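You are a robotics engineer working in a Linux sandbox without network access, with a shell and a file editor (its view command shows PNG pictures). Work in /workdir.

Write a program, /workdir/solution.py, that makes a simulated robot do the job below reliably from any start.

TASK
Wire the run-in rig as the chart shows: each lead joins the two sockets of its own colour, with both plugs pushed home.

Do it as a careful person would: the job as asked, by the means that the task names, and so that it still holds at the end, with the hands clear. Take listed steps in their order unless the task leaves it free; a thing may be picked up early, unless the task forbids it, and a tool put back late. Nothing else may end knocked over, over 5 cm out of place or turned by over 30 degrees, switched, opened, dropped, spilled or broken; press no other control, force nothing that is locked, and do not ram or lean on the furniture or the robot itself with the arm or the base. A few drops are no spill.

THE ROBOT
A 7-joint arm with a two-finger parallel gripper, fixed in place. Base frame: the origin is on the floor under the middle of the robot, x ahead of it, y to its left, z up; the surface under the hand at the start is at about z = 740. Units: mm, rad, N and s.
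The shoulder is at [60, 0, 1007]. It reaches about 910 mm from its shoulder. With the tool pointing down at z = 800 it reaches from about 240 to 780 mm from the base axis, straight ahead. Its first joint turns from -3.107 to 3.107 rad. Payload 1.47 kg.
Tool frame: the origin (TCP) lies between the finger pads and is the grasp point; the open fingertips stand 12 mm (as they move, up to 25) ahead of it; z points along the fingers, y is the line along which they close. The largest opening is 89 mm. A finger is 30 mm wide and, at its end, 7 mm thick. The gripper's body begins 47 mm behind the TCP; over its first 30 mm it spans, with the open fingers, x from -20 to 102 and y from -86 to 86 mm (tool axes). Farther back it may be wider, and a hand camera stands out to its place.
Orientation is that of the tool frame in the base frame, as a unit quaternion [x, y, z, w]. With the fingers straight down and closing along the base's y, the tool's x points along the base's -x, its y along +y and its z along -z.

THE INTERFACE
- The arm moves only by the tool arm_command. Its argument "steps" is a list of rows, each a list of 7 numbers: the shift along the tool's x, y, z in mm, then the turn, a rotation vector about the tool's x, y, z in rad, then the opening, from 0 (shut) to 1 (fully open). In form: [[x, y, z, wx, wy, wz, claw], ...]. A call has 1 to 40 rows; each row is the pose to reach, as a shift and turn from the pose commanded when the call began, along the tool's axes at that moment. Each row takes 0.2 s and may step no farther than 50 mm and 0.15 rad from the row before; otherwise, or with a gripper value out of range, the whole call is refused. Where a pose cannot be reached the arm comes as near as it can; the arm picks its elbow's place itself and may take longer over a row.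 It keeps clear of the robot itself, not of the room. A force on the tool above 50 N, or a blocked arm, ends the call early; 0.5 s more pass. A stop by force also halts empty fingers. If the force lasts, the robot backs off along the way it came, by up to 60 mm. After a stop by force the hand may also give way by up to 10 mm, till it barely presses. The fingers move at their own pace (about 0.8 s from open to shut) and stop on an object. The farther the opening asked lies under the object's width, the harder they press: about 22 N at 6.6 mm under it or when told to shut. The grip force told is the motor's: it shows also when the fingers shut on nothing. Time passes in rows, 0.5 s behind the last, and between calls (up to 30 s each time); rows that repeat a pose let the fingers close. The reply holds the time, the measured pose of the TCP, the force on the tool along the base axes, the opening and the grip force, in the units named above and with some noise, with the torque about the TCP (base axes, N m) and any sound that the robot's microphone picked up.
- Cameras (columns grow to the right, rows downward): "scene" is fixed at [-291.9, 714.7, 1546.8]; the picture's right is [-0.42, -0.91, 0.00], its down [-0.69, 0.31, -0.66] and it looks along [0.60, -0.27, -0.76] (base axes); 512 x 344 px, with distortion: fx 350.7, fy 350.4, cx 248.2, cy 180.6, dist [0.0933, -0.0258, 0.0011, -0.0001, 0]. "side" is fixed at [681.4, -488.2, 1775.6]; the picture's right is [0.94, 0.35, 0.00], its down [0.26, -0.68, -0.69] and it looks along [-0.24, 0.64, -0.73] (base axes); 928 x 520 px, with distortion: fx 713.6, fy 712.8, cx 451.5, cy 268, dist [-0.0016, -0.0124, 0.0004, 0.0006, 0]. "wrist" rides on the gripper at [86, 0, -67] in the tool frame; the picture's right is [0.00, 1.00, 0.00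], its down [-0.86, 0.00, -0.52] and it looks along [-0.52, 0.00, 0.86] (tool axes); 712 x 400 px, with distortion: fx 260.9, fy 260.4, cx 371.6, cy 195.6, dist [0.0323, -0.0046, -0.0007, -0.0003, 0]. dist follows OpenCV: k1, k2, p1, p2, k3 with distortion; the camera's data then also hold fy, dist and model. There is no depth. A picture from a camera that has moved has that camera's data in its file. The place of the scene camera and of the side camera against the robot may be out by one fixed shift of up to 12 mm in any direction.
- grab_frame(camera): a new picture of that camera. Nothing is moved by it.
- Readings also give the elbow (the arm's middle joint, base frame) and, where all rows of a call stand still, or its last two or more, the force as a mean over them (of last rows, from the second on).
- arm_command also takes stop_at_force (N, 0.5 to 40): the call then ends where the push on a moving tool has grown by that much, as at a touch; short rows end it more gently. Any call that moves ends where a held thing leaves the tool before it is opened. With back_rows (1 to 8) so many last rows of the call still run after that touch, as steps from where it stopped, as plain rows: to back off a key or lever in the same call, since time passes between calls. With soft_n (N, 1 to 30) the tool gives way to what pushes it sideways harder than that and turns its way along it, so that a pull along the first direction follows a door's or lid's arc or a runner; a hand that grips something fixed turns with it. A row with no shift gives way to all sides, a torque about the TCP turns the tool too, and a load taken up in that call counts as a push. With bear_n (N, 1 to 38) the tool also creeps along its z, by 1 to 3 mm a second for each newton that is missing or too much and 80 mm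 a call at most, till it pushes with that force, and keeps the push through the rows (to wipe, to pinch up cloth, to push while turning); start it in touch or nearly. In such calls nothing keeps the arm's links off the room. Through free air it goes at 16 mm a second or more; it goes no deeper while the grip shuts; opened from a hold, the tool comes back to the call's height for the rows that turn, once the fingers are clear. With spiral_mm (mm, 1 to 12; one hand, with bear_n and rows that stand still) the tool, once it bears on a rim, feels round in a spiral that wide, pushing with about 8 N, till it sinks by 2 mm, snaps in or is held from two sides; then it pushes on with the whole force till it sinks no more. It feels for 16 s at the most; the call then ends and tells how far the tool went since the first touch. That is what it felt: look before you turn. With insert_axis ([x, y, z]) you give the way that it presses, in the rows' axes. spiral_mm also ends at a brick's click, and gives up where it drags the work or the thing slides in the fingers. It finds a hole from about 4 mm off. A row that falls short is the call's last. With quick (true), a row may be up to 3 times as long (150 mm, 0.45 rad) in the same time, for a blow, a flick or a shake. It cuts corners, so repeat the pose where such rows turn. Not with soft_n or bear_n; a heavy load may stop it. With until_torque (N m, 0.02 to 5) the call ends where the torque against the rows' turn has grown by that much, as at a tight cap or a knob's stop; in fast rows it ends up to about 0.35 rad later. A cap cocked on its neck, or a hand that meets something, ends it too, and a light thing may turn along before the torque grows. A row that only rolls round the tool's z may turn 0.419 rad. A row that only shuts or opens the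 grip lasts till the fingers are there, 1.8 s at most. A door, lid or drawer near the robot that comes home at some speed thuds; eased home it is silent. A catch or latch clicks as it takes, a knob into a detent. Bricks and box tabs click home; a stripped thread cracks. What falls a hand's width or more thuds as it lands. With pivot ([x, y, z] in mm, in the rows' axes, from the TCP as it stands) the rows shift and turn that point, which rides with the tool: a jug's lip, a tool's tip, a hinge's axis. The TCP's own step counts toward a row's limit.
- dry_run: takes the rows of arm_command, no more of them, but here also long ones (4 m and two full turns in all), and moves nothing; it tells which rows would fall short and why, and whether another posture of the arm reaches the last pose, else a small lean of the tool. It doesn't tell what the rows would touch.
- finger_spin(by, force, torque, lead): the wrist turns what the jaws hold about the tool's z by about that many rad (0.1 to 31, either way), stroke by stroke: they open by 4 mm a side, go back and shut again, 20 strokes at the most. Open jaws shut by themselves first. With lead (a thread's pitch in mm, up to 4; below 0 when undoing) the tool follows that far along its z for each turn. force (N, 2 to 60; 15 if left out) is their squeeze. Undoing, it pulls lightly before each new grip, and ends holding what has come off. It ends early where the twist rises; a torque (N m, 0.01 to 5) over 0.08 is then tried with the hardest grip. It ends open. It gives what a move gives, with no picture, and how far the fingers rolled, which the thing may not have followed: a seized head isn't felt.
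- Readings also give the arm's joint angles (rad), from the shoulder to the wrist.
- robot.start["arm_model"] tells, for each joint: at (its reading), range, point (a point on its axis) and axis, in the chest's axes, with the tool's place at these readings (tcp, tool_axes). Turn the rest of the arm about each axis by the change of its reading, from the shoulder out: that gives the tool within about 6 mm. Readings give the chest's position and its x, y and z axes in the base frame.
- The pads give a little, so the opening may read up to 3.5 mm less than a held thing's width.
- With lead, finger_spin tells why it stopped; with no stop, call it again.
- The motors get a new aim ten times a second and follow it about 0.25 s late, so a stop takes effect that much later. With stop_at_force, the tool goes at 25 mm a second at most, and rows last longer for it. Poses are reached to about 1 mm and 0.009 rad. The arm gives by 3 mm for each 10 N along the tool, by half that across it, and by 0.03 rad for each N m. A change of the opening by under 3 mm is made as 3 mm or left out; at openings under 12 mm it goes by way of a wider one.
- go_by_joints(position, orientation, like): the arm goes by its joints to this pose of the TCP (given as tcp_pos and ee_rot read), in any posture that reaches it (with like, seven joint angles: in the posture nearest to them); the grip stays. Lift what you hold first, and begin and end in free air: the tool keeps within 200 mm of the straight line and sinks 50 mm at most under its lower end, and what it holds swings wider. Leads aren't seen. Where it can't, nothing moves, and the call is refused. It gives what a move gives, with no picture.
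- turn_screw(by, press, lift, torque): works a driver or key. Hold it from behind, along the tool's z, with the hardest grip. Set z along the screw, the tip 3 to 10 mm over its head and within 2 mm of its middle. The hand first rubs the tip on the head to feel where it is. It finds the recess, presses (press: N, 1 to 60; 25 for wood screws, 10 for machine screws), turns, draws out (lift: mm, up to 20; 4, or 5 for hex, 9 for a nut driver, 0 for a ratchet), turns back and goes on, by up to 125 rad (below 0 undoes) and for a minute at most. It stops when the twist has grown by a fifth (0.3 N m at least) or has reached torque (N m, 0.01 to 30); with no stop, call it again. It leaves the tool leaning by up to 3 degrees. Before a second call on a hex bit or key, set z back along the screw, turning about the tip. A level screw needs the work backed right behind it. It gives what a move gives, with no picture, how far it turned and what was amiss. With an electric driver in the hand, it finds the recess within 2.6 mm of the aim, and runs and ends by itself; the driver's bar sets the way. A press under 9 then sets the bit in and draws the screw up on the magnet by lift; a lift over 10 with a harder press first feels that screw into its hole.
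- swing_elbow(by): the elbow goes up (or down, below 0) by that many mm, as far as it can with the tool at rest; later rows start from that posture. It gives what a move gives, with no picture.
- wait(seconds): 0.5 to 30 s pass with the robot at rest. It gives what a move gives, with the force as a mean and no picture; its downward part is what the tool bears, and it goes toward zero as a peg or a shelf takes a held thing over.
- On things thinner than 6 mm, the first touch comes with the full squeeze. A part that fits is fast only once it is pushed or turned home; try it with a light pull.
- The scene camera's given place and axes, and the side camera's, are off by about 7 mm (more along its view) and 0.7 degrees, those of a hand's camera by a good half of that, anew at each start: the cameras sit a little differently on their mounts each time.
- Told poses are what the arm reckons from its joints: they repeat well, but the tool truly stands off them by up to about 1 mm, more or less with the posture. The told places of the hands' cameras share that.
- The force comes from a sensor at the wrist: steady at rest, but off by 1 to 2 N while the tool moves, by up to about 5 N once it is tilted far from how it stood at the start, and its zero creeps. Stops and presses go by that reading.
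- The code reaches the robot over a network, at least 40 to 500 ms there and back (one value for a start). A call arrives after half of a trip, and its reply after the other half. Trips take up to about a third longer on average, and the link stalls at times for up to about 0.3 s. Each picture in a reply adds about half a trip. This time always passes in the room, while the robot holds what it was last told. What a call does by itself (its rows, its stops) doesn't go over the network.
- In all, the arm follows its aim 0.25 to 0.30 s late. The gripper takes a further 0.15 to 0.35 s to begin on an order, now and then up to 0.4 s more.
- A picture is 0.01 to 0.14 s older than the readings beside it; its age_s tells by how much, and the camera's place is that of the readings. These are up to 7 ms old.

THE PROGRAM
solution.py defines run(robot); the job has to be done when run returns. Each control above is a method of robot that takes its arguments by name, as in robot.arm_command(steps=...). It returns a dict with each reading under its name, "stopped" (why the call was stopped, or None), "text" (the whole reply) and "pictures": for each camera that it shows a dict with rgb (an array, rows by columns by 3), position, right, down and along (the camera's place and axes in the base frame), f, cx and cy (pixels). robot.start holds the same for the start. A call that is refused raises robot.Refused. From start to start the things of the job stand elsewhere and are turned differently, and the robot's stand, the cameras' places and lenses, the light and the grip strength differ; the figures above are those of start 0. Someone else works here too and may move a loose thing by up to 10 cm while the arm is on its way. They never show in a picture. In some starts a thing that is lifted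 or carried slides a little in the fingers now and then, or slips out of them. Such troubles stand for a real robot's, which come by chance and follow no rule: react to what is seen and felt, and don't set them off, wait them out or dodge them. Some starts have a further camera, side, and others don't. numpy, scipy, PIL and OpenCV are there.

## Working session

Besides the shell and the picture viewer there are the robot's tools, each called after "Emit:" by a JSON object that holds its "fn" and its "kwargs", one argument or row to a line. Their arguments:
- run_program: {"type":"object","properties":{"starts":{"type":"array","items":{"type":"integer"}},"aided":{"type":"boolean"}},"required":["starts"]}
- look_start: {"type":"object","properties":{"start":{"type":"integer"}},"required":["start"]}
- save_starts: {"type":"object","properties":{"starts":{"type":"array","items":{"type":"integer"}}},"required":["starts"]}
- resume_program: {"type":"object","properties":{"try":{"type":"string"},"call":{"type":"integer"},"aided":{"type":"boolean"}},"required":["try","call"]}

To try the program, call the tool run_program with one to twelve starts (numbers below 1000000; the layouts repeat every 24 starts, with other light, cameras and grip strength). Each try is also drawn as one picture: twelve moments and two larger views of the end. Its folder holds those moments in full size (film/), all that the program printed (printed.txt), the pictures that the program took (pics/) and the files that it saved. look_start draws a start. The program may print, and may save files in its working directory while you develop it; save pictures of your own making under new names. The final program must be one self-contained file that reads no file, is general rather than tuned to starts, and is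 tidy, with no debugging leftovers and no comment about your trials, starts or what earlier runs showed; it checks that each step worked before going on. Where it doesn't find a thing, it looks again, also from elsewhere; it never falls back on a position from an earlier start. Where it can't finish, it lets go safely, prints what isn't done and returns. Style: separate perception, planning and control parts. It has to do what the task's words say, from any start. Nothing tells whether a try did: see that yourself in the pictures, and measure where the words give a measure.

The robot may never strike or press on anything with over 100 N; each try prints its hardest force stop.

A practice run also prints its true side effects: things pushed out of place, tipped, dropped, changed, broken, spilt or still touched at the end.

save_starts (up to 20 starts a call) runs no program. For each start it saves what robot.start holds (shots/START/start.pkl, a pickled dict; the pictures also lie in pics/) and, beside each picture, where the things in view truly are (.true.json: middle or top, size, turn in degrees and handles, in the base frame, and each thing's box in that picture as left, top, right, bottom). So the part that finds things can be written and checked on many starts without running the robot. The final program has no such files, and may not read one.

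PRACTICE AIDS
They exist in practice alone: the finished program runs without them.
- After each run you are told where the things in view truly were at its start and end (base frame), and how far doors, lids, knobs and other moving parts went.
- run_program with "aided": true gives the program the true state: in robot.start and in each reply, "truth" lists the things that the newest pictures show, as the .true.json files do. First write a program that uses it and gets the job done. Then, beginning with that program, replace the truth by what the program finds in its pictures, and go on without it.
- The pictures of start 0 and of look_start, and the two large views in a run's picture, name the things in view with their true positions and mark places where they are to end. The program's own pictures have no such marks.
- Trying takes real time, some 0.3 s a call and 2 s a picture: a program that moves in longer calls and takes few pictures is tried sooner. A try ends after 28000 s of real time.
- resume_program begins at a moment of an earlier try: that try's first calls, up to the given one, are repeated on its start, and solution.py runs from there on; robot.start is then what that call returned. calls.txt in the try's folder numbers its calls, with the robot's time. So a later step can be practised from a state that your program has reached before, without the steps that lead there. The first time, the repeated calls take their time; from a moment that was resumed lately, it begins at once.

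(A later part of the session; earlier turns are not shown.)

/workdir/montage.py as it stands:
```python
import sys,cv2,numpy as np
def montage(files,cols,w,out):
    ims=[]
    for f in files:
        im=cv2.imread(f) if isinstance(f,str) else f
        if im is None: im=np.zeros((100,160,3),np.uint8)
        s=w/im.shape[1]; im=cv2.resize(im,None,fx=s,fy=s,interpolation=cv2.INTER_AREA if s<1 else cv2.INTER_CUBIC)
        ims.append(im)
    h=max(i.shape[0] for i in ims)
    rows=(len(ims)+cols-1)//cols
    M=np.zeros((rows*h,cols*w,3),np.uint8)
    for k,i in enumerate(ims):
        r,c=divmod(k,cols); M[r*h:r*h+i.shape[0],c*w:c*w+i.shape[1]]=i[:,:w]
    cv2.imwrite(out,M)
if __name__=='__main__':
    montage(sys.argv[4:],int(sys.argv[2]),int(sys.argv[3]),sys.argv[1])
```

View /workdir/tmp/m1.png

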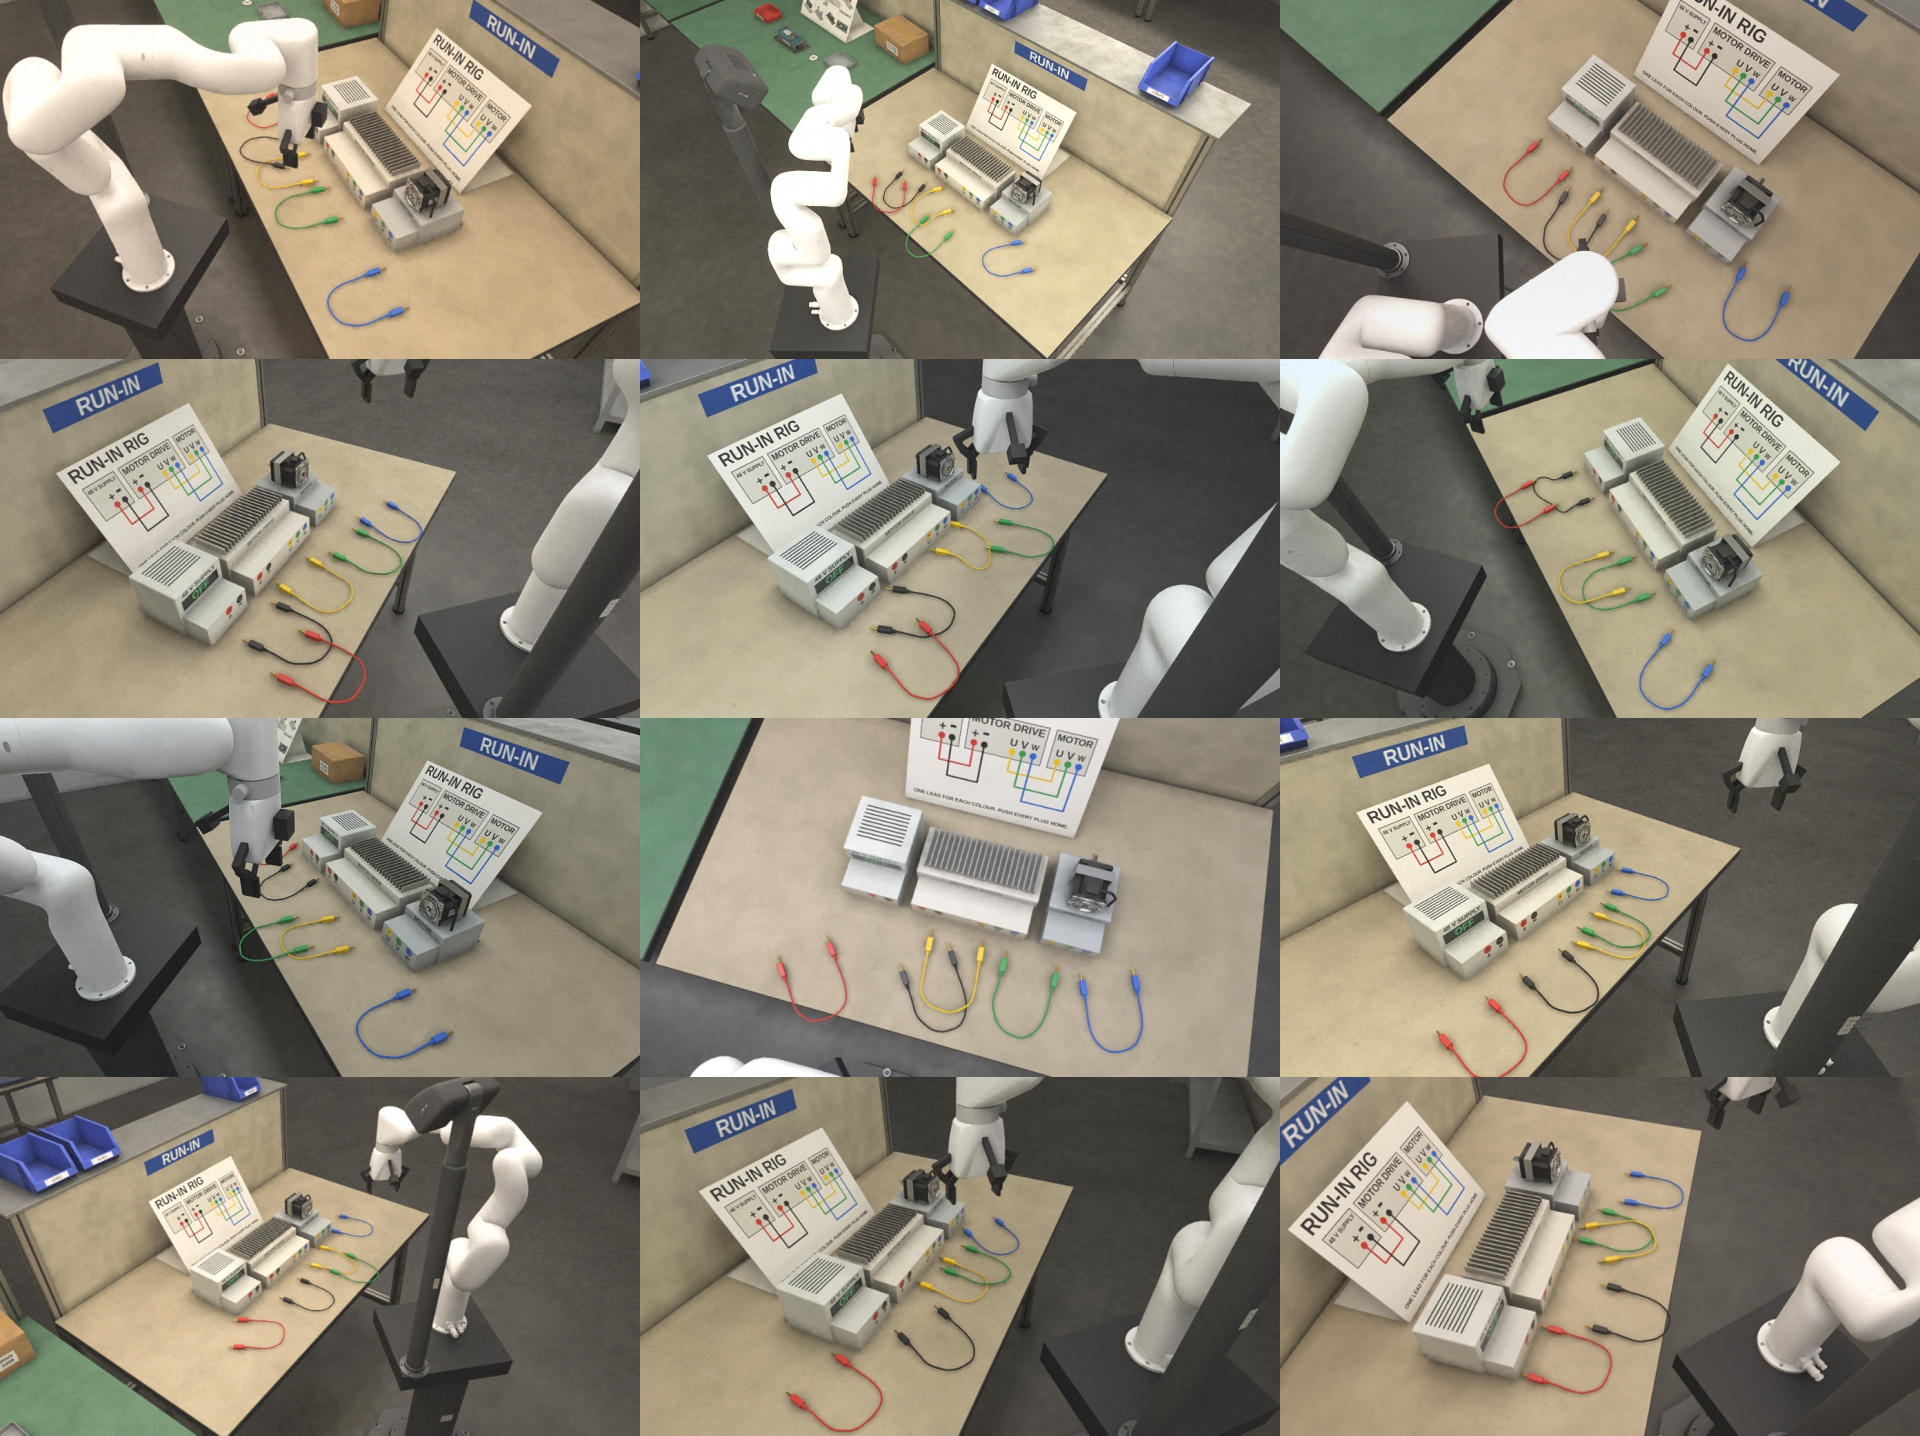

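View /workdir/tmp/m2.png

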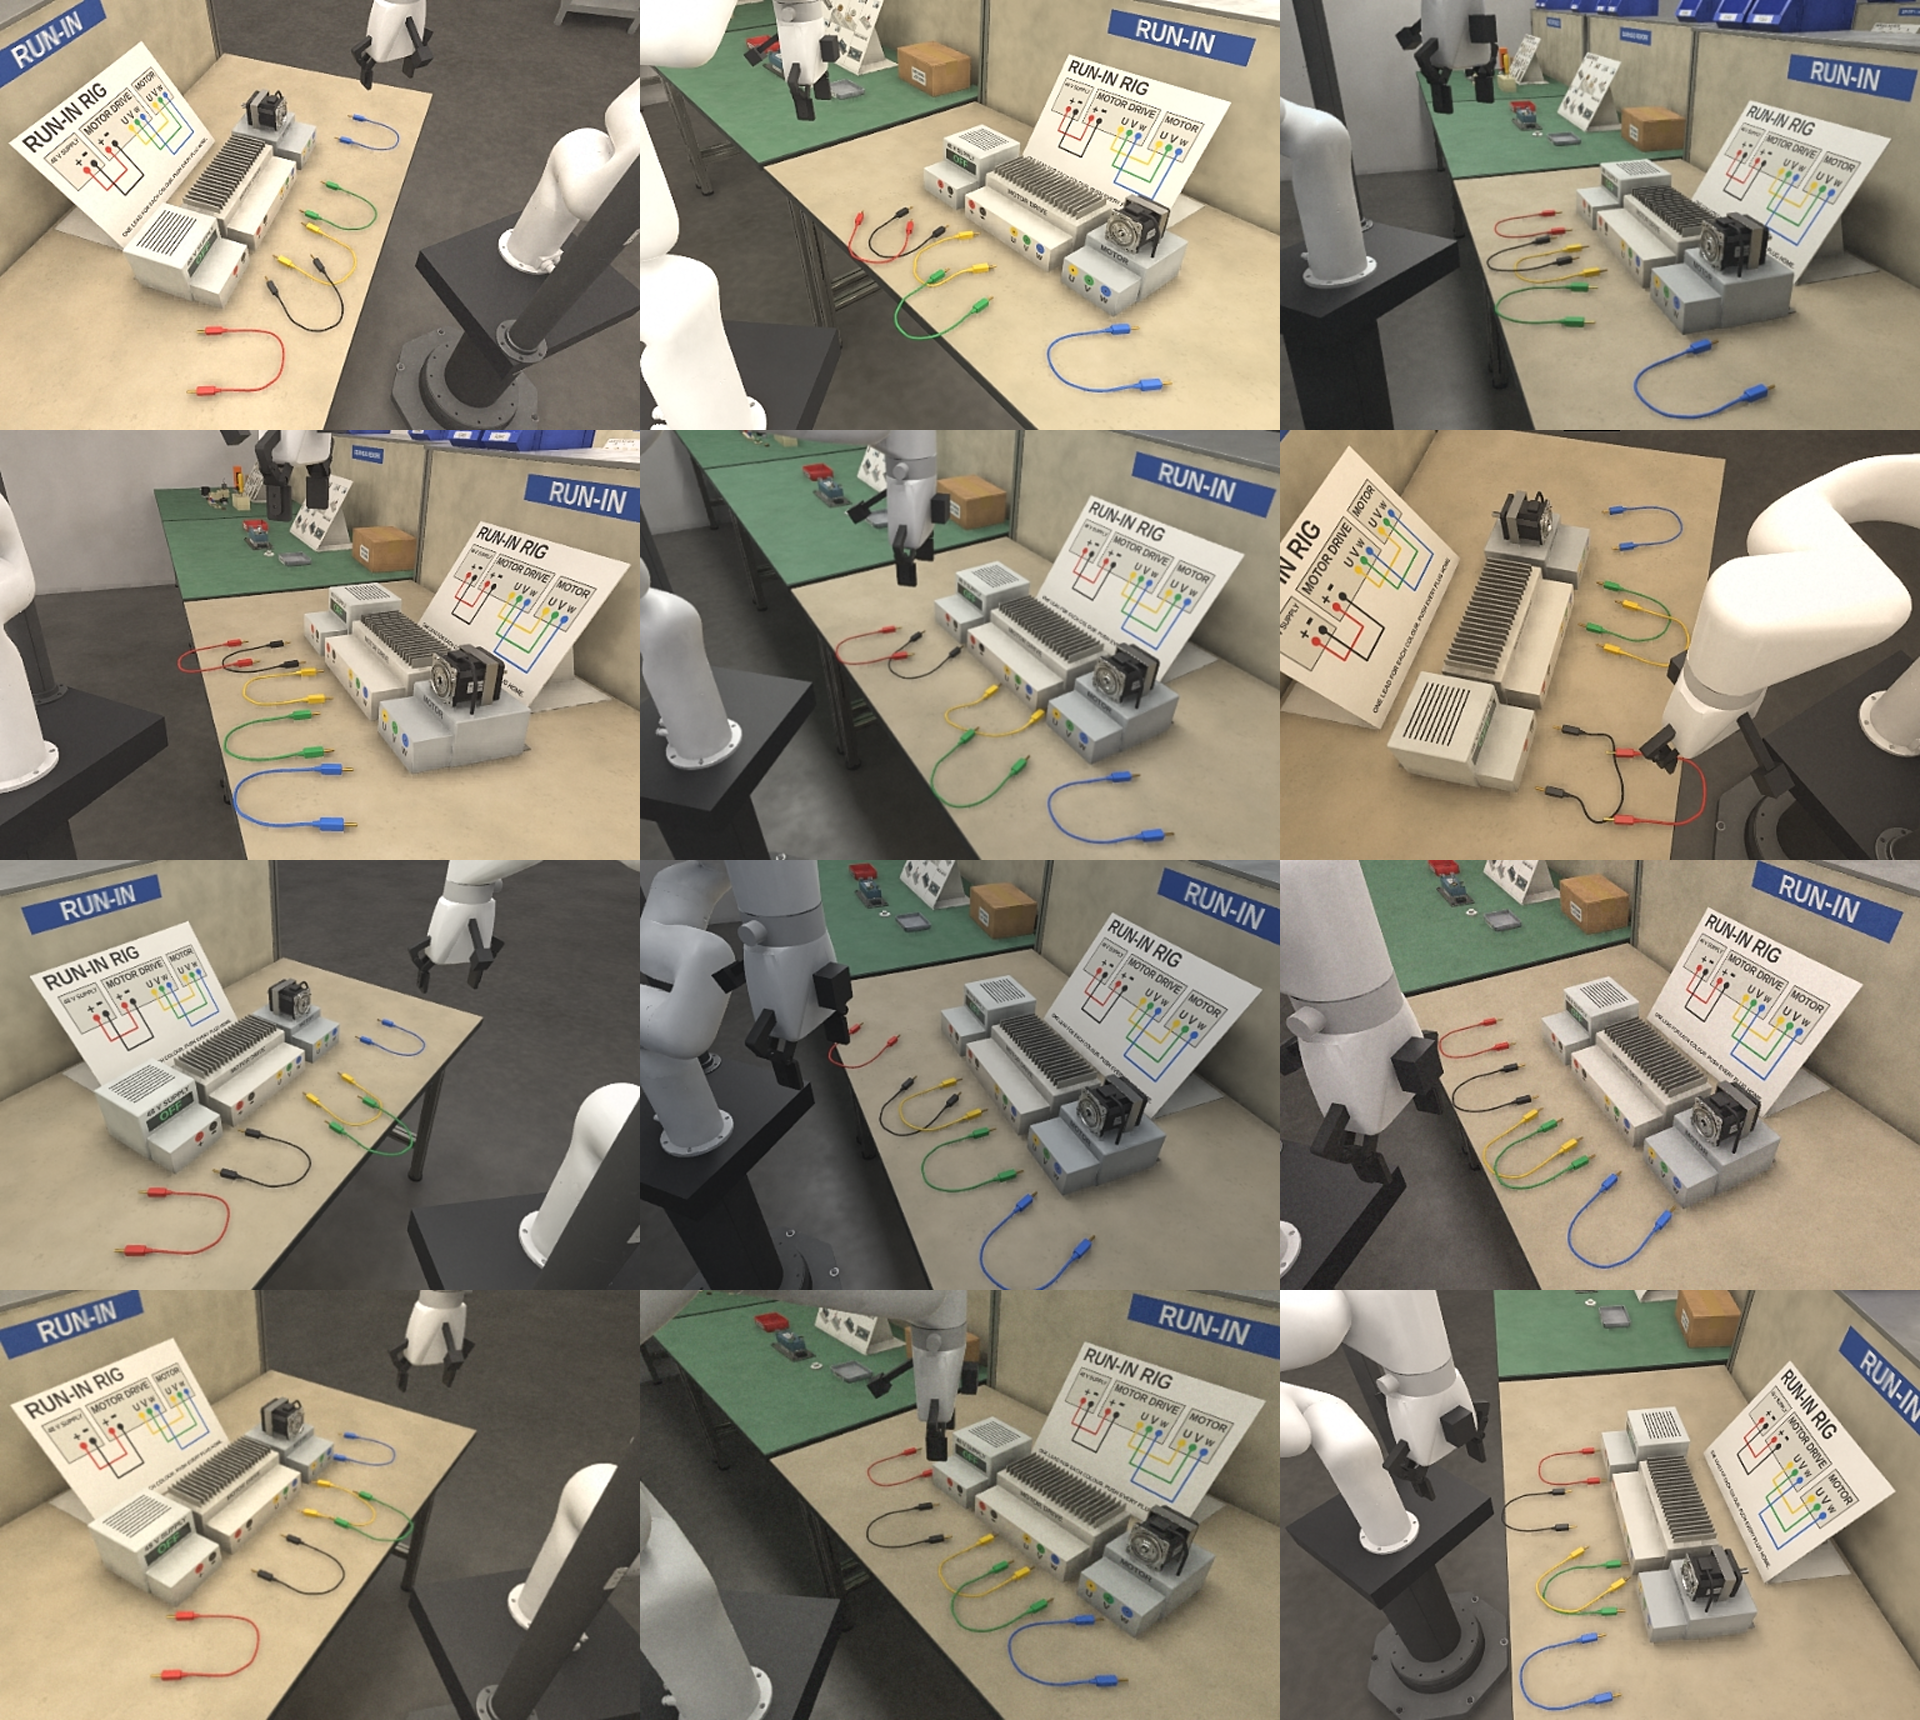

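View /workdir/tmp/m3.png

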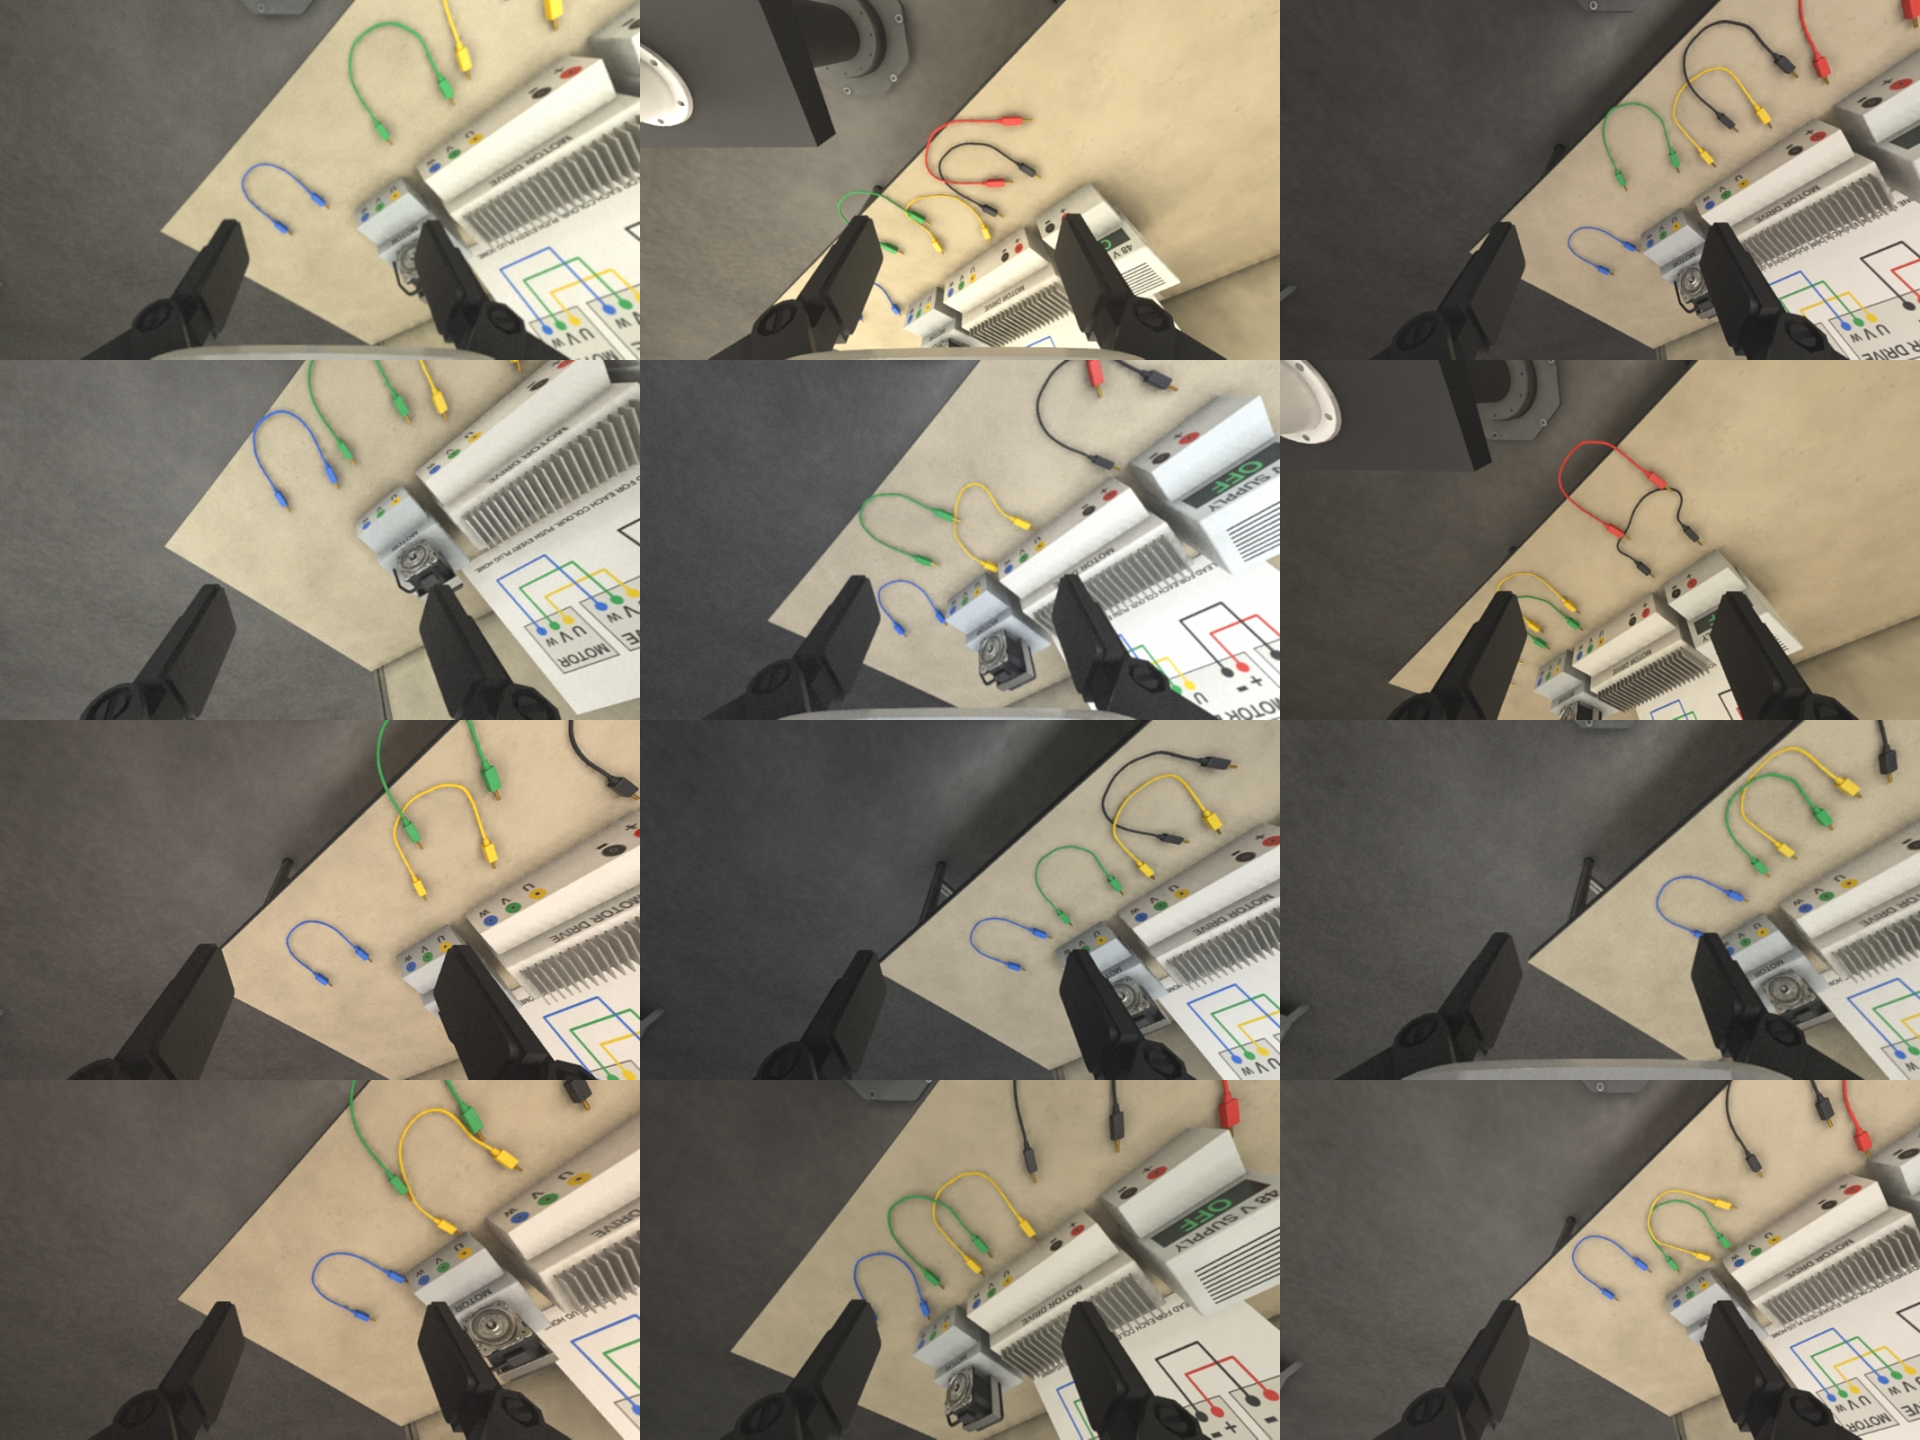

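```bash
cd /workdir; python3 -c "
import json,glob,pickle,numpy as np
for s in range(12):
    T={}
    for f in glob.glob(f'shots/{s}/pics/*.true.json'):
        for t in json.load(open(f))['things']:
            T[(t['name'],tuple(t['centre']))]=t
    d=pickle.load(open(f'shots/{s}/start.pkl','rb'))
    w=d['pictures']['wrist']
    print(s,d['tcp_pos'],'wf',w['f'],w['cx'],w['cy'],w['rgb'].shape, list(d['pictures']),d['chest position'])
    print('   ',' '.join('%s(%d,%d,%d,y%d,t%d)'%(t['name'][:3],*t['centre'],t['yaw'],t['tilt']) for t in T.values() if 'plug' in t['name']), set(t['name'] for t in T.values() if 'plug' not in t['name'] and 'lead' not in t['name']))
"
cat > base.py <<'E'
import numpy as np, cv2, pickle
from scipy.spatial.transform import Rotation as Rot
def tool_rot(heading, lean=0.0):
    f=np.array([np.cos(heading),np.sin(heading),0]); z=np.array([0,0,-1.]); x=-f; y=np.cross(z,x)
    return np.c_[x,y,z]@Rot.from_rotvec([0,-lean,0]).as_matrix()
class Arm:
    def __init__(s,robot):
        s.r=robot; s.take(robot.start); s.claw=min(1,s.last['opening']/89); s.log=[]
    def take(s,r):
        s.last=r; s.p=np.array(r['tcp_pos']); s.R=Rot.from_quat(r['ee_rot']).as_matrix(); return r
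    def go(s,p,R=None,claw=None,step=40,hold=0,**kw):
        R=s.R if R is None else R
        if claw is not None: s.claw=claw
        d=s.R.T@(np.asarray(p,float)-s.p); w=Rot.from_matrix(s.R.T@R).as_rotvec()
        n=int(max(1,np.ceil(np.linalg.norm(d)/step),np.ceil(np.linalg.norm(w)/0.13)))
        rows=[[*map(float,d*k/n),*map(float,w*k/n),s.claw] for k in range(1,n+1)]
        rows+=[rows[-1]]*hold
        return s.take(s.r.arm_command(steps=rows,**kw))
    def snap(s,name,cam='wrist'):
        r=s.r.grab_frame(camera=cam)
        pickle.dump(r,open(name+'.pkl','wb'))
        return r
E
cat base.py > solution.py; cat >> solution.py <<'E'
def run(robot):
    a=Arm(robot)
    h=np.radians(45)
    r=a.go([330,330,1050],tool_rot(h)); print(r['text']); print(r.keys(), list(r.get('pictures',{})))
    r=a.snap('a0'); print(r['text']); print(r.keys())
    r=a.go([360,360,930],tool_rot(h)); print(r['text']); a.snap('a1')
    r=a.go([400,380,830],tool_rot(h)); print(r['text']); a.snap('a2')
    r=a.go([435,307,800],tool_rot(np.radians(37)),claw=0.4); print(r['text']); a.snap('a3')
    r=a.go([435,307,770],tool_rot(np.radians(37)),claw=0.4); print(r['text']); a.snap('a4'); a.snap('a4s','side')
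    r=a.go([435,307,900],tool_rot(np.radians(37)),claw=0.0,hold=5); print(r['text']); a.snap('a5'); a.snap('a5s','side')
E
```

```text
0 [378.6, 222.0, 1065.8] wf 260.9 371.6 195.6 (400, 712, 3) ['scene', 'wrist', 'side'] [-0.0, -0.1, 1007.0]
    red(58,751,746,y-23,t90) red(165,706,746,y-23,t90) bla(211,562,746,y-84,t90) bla(223,447,747,y-85,t88) yel(262,513,746,y-58,t90) yel(324,415,746,y-58,t90) gre(365,400,746,y-53,t90) gre(435,307,746,y-53,t90) blu(585,190,746,y-48,t90) blu(663,104,746,y-48,t90) set()
1 [81.1, 483.6, 1047.7] wf 260.9 371.6 195.6 (400, 712, 3) ['scene', 'wrist', 'side'] [-0.1, -0.1, 1006.9]
    red(116,553,746,y1,t90) red(236,531,746,y2,t90) bla(211,588,746,y-34,t90) bla(306,522,746,y-33,t90) yel(368,513,746,y-70,t90) yel(407,403,746,y-70,t90) gre(323,371,747,y-39,t90) gre(413,299,746,y-39,t90) blu(658,267,746,y-76,t90) blu(686,154,746,y-76,t90) set()
2 [377.1, 22.4, 1096.4] wf 260.9 371.6 195.6 (400, 712, 3) ['scene', 'wrist', 'side'] [0.0, 0.1, 1007.1]
    red(267,442,746,y-49,t90) red(344,355,746,y-49,t90) bla(338,296,746,y-34,t90) bla(430,228,746,y-37,t90) yel(420,289,746,y-44,t90) yel(502,207,746,y-45,t90) gre(509,144,746,y-67,t90) gre(556,38,746,y-67,t90) blu(758,65,746,y-36,t90) blu(852,-3,746,y-36,t90) set()
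3 [452.6, 214.1, 1136.9] wf 260.9 371.6 195.6 (400, 712, 3) ['scene', 'wrist', 'side'] [0.0, -0.1, 1007.0]
    red(88,543,746,y-43,t90) red(173,464,747,y-42,t89) bla(181,585,746,y-42,t90) bla(267,506,746,y-42,t90) yel(319,489,746,y-54,t90) yel(387,394,746,y-54,t90) gre(391,331,746,y-52,t90) gre(463,240,746,y-52,t90) blu(508,213,746,y-64,t90) blu(559,109,746,y-64,t90) set()
4 [425.0, 182.6, 1063.6] wf 260.9 371.6 195.6 (400, 712, 3) ['scene', 'wrist', 'side'] [0.2, -0.0, 1006.8]
    red(255,453,746,y-57,t90) red(321,352,747,y-60,t89) bla(329,441,746,y-21,t90) bla(438,399,746,y-21,t90) yel(548,279,746,y-28,t90) yel(651,225,746,y-28,t90) gre(531,136,746,y-26,t90) gre(635,85,746,y-26,t90) blu(809,105,746,y-68,t90) blu(853,-3,746,y-68,t90) set()
5 [142.1, 442.8, 1057.6] wf 260.9 371.6 195.6 (400, 712, 3) ['scene', 'wrist', 'side'] [-0.0, 0.2, 1007.0]
    red(177,513,746,y-35,t90) red(271,446,746,y-35,t90) bla(279,585,746,y-45,t90) bla(361,503,746,y-45,t90) yel(466,343,746,y-53,t90) yel(536,251,747,y-54,t90) gre(528,346,746,y-51,t90) gre(600,255,746,y-52,t90) blu(675,165,746,y-22,t90) blu(782,121,746,y-22,t90) set()
6 [429.2, 97.1, 1043.8] wf 260.9 371.6 195.6 (400, 712, 3) ['scene', 'wrist', 'side'] [-0.1, 0.0, 1006.9]
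    red(155,690,746,y-11,t90) red(269,668,746,y-11,t90) bla(292,540,746,y-27,t90) bla(396,487,746,y-27,t90) yel(488,344,746,y-57,t90) yel(551,246,746,y-57,t90) gre(385,309,746,y-52,t90) gre(457,218,747,y-52,t90) blu(711,160,746,y-47,t90) blu(790,75,746,y-47,t90) set()
7 [445.5, -71.0, 1086.5] wf 260.9 371.6 195.6 (400, 712, 3) ['scene', 'wrist', 'side'] [-0.0, 0.0, 1007.2]
    red(145,443,746,y-6,t90) red(260,431,746,y-6,t90) bla(371,294,746,y-10,t90) bla(485,280,746,y-12,t90) yel(457,332,746,y-40,t90) yel(545,256,746,y-39,t90) gre(577,210,746,y-46,t90) gre(657,126,746,y-46,t90) blu(700,82,746,y-24,t90) blu(806,34,746,y-24,t90) set()
8 [390.5, 30.1, 1082.4] wf 260.9 371.6 195.6 (400, 712, 3) ['scene', 'wrist', 'side'] [-0.0, -0.0, 1007.0]
    red(126,695,746,y-50,t90) red(200,606,746,y-50,t90) bla(254,535,746,y-53,t90) bla(323,442,746,y-53,t90) yel(354,402,746,y-28,t90) yel(456,346,746,y-33,t90) gre(400,385,746,y-39,t90) gre(489,311,746,y-41,t90) blu(552,284,746,y-25,t90) blu(657,235,746,y-25,t90) set()
9 [445.2, 126.8, 1032.0] wf 260.9 371.6 195.6 (400, 712, 3) ['scene', 'wrist', 'side'] [-0.1, -0.0, 1006.8]
    red(65,681,746,y-10,t90) red(179,660,746,y-10,t90) bla(247,502,746,y-40,t90) bla(337,428,746,y-40,t90) yel(414,373,746,y-28,t90) yel(516,318,746,y-28,t90) gre(368,311,746,y-45,t90) gre(450,229,746,y-45,t90) blu(619,250,746,y-29,t90) blu(720,194,746,y-29,t90) set()
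10 [344.4, 316.5, 1039.7] wf 260.9 371.6 195.6 (400, 712, 3) ['scene', 'wrist', 'side'] [-0.1, -0.1, 1006.9]
    red(198,737,746,y-55,t90) red(265,642,746,y-55,t90) bla(278,506,746,y-69,t90) bla(320,398,746,y-69,t90) yel(424,408,746,y-50,t90) yel(499,319,746,y-50,t90) gre(457,331,746,y-50,t90) gre(530,241,746,y-51,t90) blu(608,218,746,y-79,t90) blu(630,104,746,y-79,t90) set()
11 [378.6, -3.6, 1124.1] wf 260.9 371.6 195.6 (400, 712, 3) ['scene', 'wrist', 'side'] [0.1, -0.0, 1006.9]
    red(260,500,746,y-47,t90) red(339,415,746,y-47,t90) bla(293,331,746,y-47,t90) bla(372,246,746,y-47,t90) yel(444,209,746,y-17,t90) yel(563,195,746,y-18,t90) gre(528,232,746,y-47,t90) gre(586,130,746,y-50,t90) blu(588,60,746,y-41,t90) blu(675,-16,746,y-41,t90) set()
```

Emit:
{"fn": "run_program", "kwargs": {
  "starts": [0],
  "aided": true
}}

```text
start 0: the program ran to its end; ended at 11 s after 14 calls; force stops 0; side effects: none; picture: runs/002_start0/film.png
truly, at the start (base frame, mm): red lead middle [74.0, 641.0, 743.0]; red plug middle [58.0, 751.0, 746.0], turned -23.0 degrees; red plug middle [165.0, 706.0, 746.0], turned -23.0 degrees; black lead middle [121.0, 495.0, 743.0]; black plug middle [211.0, 562.0, 746.0], turned -84.0 degrees; black plug middle [223.0, 447.0, 747.0], turned -85.0 degrees; yellow lead middle [212.0, 413.0, 743.0]; yellow plug middle [262.0, 513.0, 746.0], turned -58.0 degrees; yellow plug middle [324.0, 415.0, 746.0], turned -58.0 degrees; green lead middle [324.0, 295.0, 743.0]; green plug middle [365.0, 400.0, 746.0], turned -53.0 degrees; green plug middle [435.0, 307.0, 746.0], turned -53.0 degrees; blue lead middle [553.0, 83.0, 743.0]; blue plug middle [585.0, 190.0, 746.0], turned -48.0 degrees; blue plug middle [663.0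, 104.0, 746.0], turned -48.0 degrees
truly, at the end (base frame, mm): red lead middle [74.0, 641.0, 743.0]; red plug middle [58.0, 751.0, 746.0], turned -23.0 degrees; red plug middle [165.0, 706.0, 746.0], turned -23.0 degrees; black lead middle [121.0, 495.0, 743.0]; black plug middle [211.0, 562.0, 746.0], turned -84.0 degrees; black plug middle [223.0, 447.0, 747.0], turned -85.0 degrees; yellow lead middle [212.0, 413.0, 743.0]; yellow plug middle [262.0, 513.0, 746.0], turned -58.0 degrees; yellow plug middle [324.0, 415.0, 746.0], turned -58.0 degrees; green lead middle [324.0, 295.0, 743.0]; green plug middle [365.0, 400.0, 746.0], turned -53.0 degrees; green plug middle [435.0, 307.0, 746.0], turned -53.0 degrees; blue lead middle [553.0, 83.0, 743.0]; blue plug middle [585.0, 190.0, 746.0], turned -48.0 degrees; blue plug middle [663.0, 104.0, 746.0], turned -48.0 degrees
007.0]
chest axes: [[1.0, 0.0, 0.0], [0.0, 1.0, 0.0], [0.0, 0.0, 1.0]]
dict_keys(['stopped', 'text', 't', 'tcp_pos', 'ee_rot', 'contact_force', 'moment', 'opening', 'grasp_force', 'joint angles', 'elbow', "joints allow a turn about the tool's z of", 'chest position', 'chest axes', 'truth', 'pictures']) []
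taken
dict_keys(['stopped', 'text', 'taken', 'truth', 'pictures'])
t: 3.5
tcp_pos: [360.7, 361.3, 931.5]
ee_rot: [-0.383, 0.924, 0.001, 0.001]
contact_force: [0.1, -0.2, 0.4]
moment: [0.05, 0.0, 0.01]
opening: 88.8
grasp_force: 0.1
joint angles: [1.119, 0.038, -0.244, 2.105, 0.01, 0.997, -3.058]
elbow: [98.0, 50.0, 1297.8]
joints allow a turn about the tool's z of: [6.109, 0.0]
chest position: [-0.0, -0.1, 1007.0]
chest axes: [[1.0, 0.0, 0.0], [0.0, 1.0, 0.0], [0.0, 0.0, 1.0]]
t: 4.8
tcp_pos: [399.9, 380.1, 829.2]
ee_rot: [-0.383, 0.924, 0.002, 0.001]
contact_force: [0.1, -0.1, 0.2]
moment: [0.03, 0.01, 0.0]
opening: 88.8
grasp_force: 0.1
joint angles: [0.764, 0.314, 0.08, 2.063, -0.035, 0.761, -3.061]
elbow: [158.0, 100.1, 1268.8]
joints allow a turn about the tool's z of: [6.283, 0.0]
chest position: [-0.0, -0.1, 1007.0]
chest axes: [[1.0, 0.0, 0.0], [0.0, 1.0, 0.0], [0.0, 0.0, 1.0]]
t: 6.7
tcp_pos: [434.7, 306.8, 799.5]
ee_rot: [-0.317, 0.948, 0.001, 0.0]
contact_force: [-0.3, 0.1, -0.1]
moment: [-0.01, -0.04, 0.0]
opening: 35.6
grasp_force: 0.0
joint angles: [0.578, 0.307, 0.108, 2.182, -0.051, 0.654, -3.067]
elbow: [173.0, 79.9, 1271.0]
joints allow a turn about the tool's z of: [6.283, 0.0]
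chest position: [-0.0, -0.1, 1007.0]
chest axes: [[1.0, 0.0, 0.0], [0.0, 1.0, 0.0], [0.0, 0.0, 1.0]]
t: 7.7
tcp_pos: [435.1, 306.4, 770.2]
ee_rot: [-0.317, 0.948, -0.002, -0.002]
contact_force: [-0.1, -0.2, -0.5]
moment: [0.03, -0.01, 0.0]
opening: 35.6
grasp_force: 0.0
joint angles: [0.579, 0.377, 0.105, 2.182, -0.072, 0.59, -3.051]
elbow: [188.2, 90.0, 1260.0]
joints allow a turn about the tool's z of: [6.283, -0.698]
chest position: [-0.0, -0.1, 1007.0]
chest axes: [[1.0, 0.0, 0.0], [0.0, 1.0, 0.0], [0.0, 0.0, 1.0]]
t: 10.3
tcp_pos: [434.3, 306.5, 900.0]
ee_rot: [-0.318, 0.948, 0.0, 0.001]
contact_force: [-0.1, -0.2, -0.2]
mean force: [-0.25, -0.15, 0.02]
moment: [0.02, -0.02, 0.0]
opening: 0.0
grasp_force: 18.2
joint angles: [0.374, 0.129, 0.323, 2.096, -0.054, 0.923, -3.063]
elbow: [135.0, 46.9, 1290.9]
joints allow a turn about the tool's z of: [6.109, 0.0]
chest position: [-0.0, -0.1, 1007.0]
chest axes: [[1.0, 0.0, 0.0], [0.0, 1.0, 0.0], [0.0, 0.0, 1.0]]
```

```bash
cd /workdir; ls runs/002_start0 runs/002_start0/pics; cat runs/002_start0/calls.txt | cut -c1-200; head -30 runs/002_start0/printed.txt; python3 - <<'E'
import pickle,cv2
from montage import montage
ims=[pickle.load(open(f'runs/002_start0/a{i}.pkl','rb'))['pictures']['wrist']['rgb'][...,::-1].copy() for i in range(6)]
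montage(ims,2,960,'tmp/m.png')
E
```

```text
runs/002_start0:
a0.pkl
a1.pkl
a2.pkl
a3.pkl
a4.pkl
a4s.pkl
a5.pkl
a5s.pkl
calls.txt
film
film.png
pics
printed.txt
solution.py

runs/002_start0/pics:
000_scene.json
000_scene.png
000_side.json
000_side.png
000_wrist.json
000_wrist.png
002_wrist.json
002_wrist.png
004_wrist.json
004_wrist.png
006_wrist.json
006_wrist.png
009_wrist.json
009_wrist.png
011_wrist.json
011_wrist.png
012_side.json
012_side.png
014_wrist.json
014_wrist.png
015_side.json
015_side.png
1 2.0 s arm_command
2 2.1 s grab_frame
3 3.5 s arm_command
4 3.6 s grab_frame
5 4.8 s arm_command
6 4.9 s grab_frame
7 6.7 s arm_command
8 6.7 s grab_frame
9 7.7 s arm_command
10 7.7 s grab_frame
11 7.8 s grab_frame
12 10.3 s arm_command
13 10.3 s grab_frame
14 10.5 s grab_frame
t: 2.0
tcp_pos: [329.7, 329.6, 1049.6]
ee_rot: [-0.383, 0.924, -0.003, -0.001]
contact_force: [0.0, -0.3, 0.0]
moment: [0.05, 0.0, 0.01]
opening: 88.8
grasp_force: 0.1
joint angles: [1.15, -0.183, -0.239, 1.995, -0.049, 1.33, -3.0]
elbow: [69.9, -8.1, 1303.9]
joints allow a turn about the tool's z of: [6.109, 0.0]
chest position: [-0.0, -0.1, 1007.0]
chest axes: [[1.0, 0.0, 0.0], [0.0, 1.0, 0.0], [0.0, 0.0, 1.0]]
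dict_keys(['stopped', 'text', 't', 'tcp_pos', 'ee_rot', 'contact_force', 'moment', 'opening', 'grasp_force', 'joint angles', 'elbow', "joints allow a turn about the tool's z of", 'chest position', 'chest axes', 'truth', 'pictures']) []
taken
dict_keys(['stopped', 'text', 'taken', 'truth', 'pictures'])
t: 3.5
tcp_pos: [360.7, 361.3, 931.5]
ee_rot: [-0.383, 0.924, 0.001, 0.001]
contact_force: [0.1, -0.2, 0.4]
moment: [0.05, 0.0, 0.01]
opening: 88.8
grasp_force: 0.1
joint angles: [1.119, 0.038, -0.244, 2.105, 0.01, 0.997, -3.058]
elbow: [98.0, 50.0, 1297.8]
joints allow a turn about the tool's z of: [6.109, 0.0]
chest position: [-0.0, -0.1, 1007.0]
chest axes: [[1.0, 0.0, 0.0], [0.0, 1.0, 0.0], [0.0, 0.0, 1.0]]
t: 4.8
tcp_pos: [399.9, 380.1, 829.2]
ee_rot: [-0.383, 0.924, 0.002, 0.001]
```

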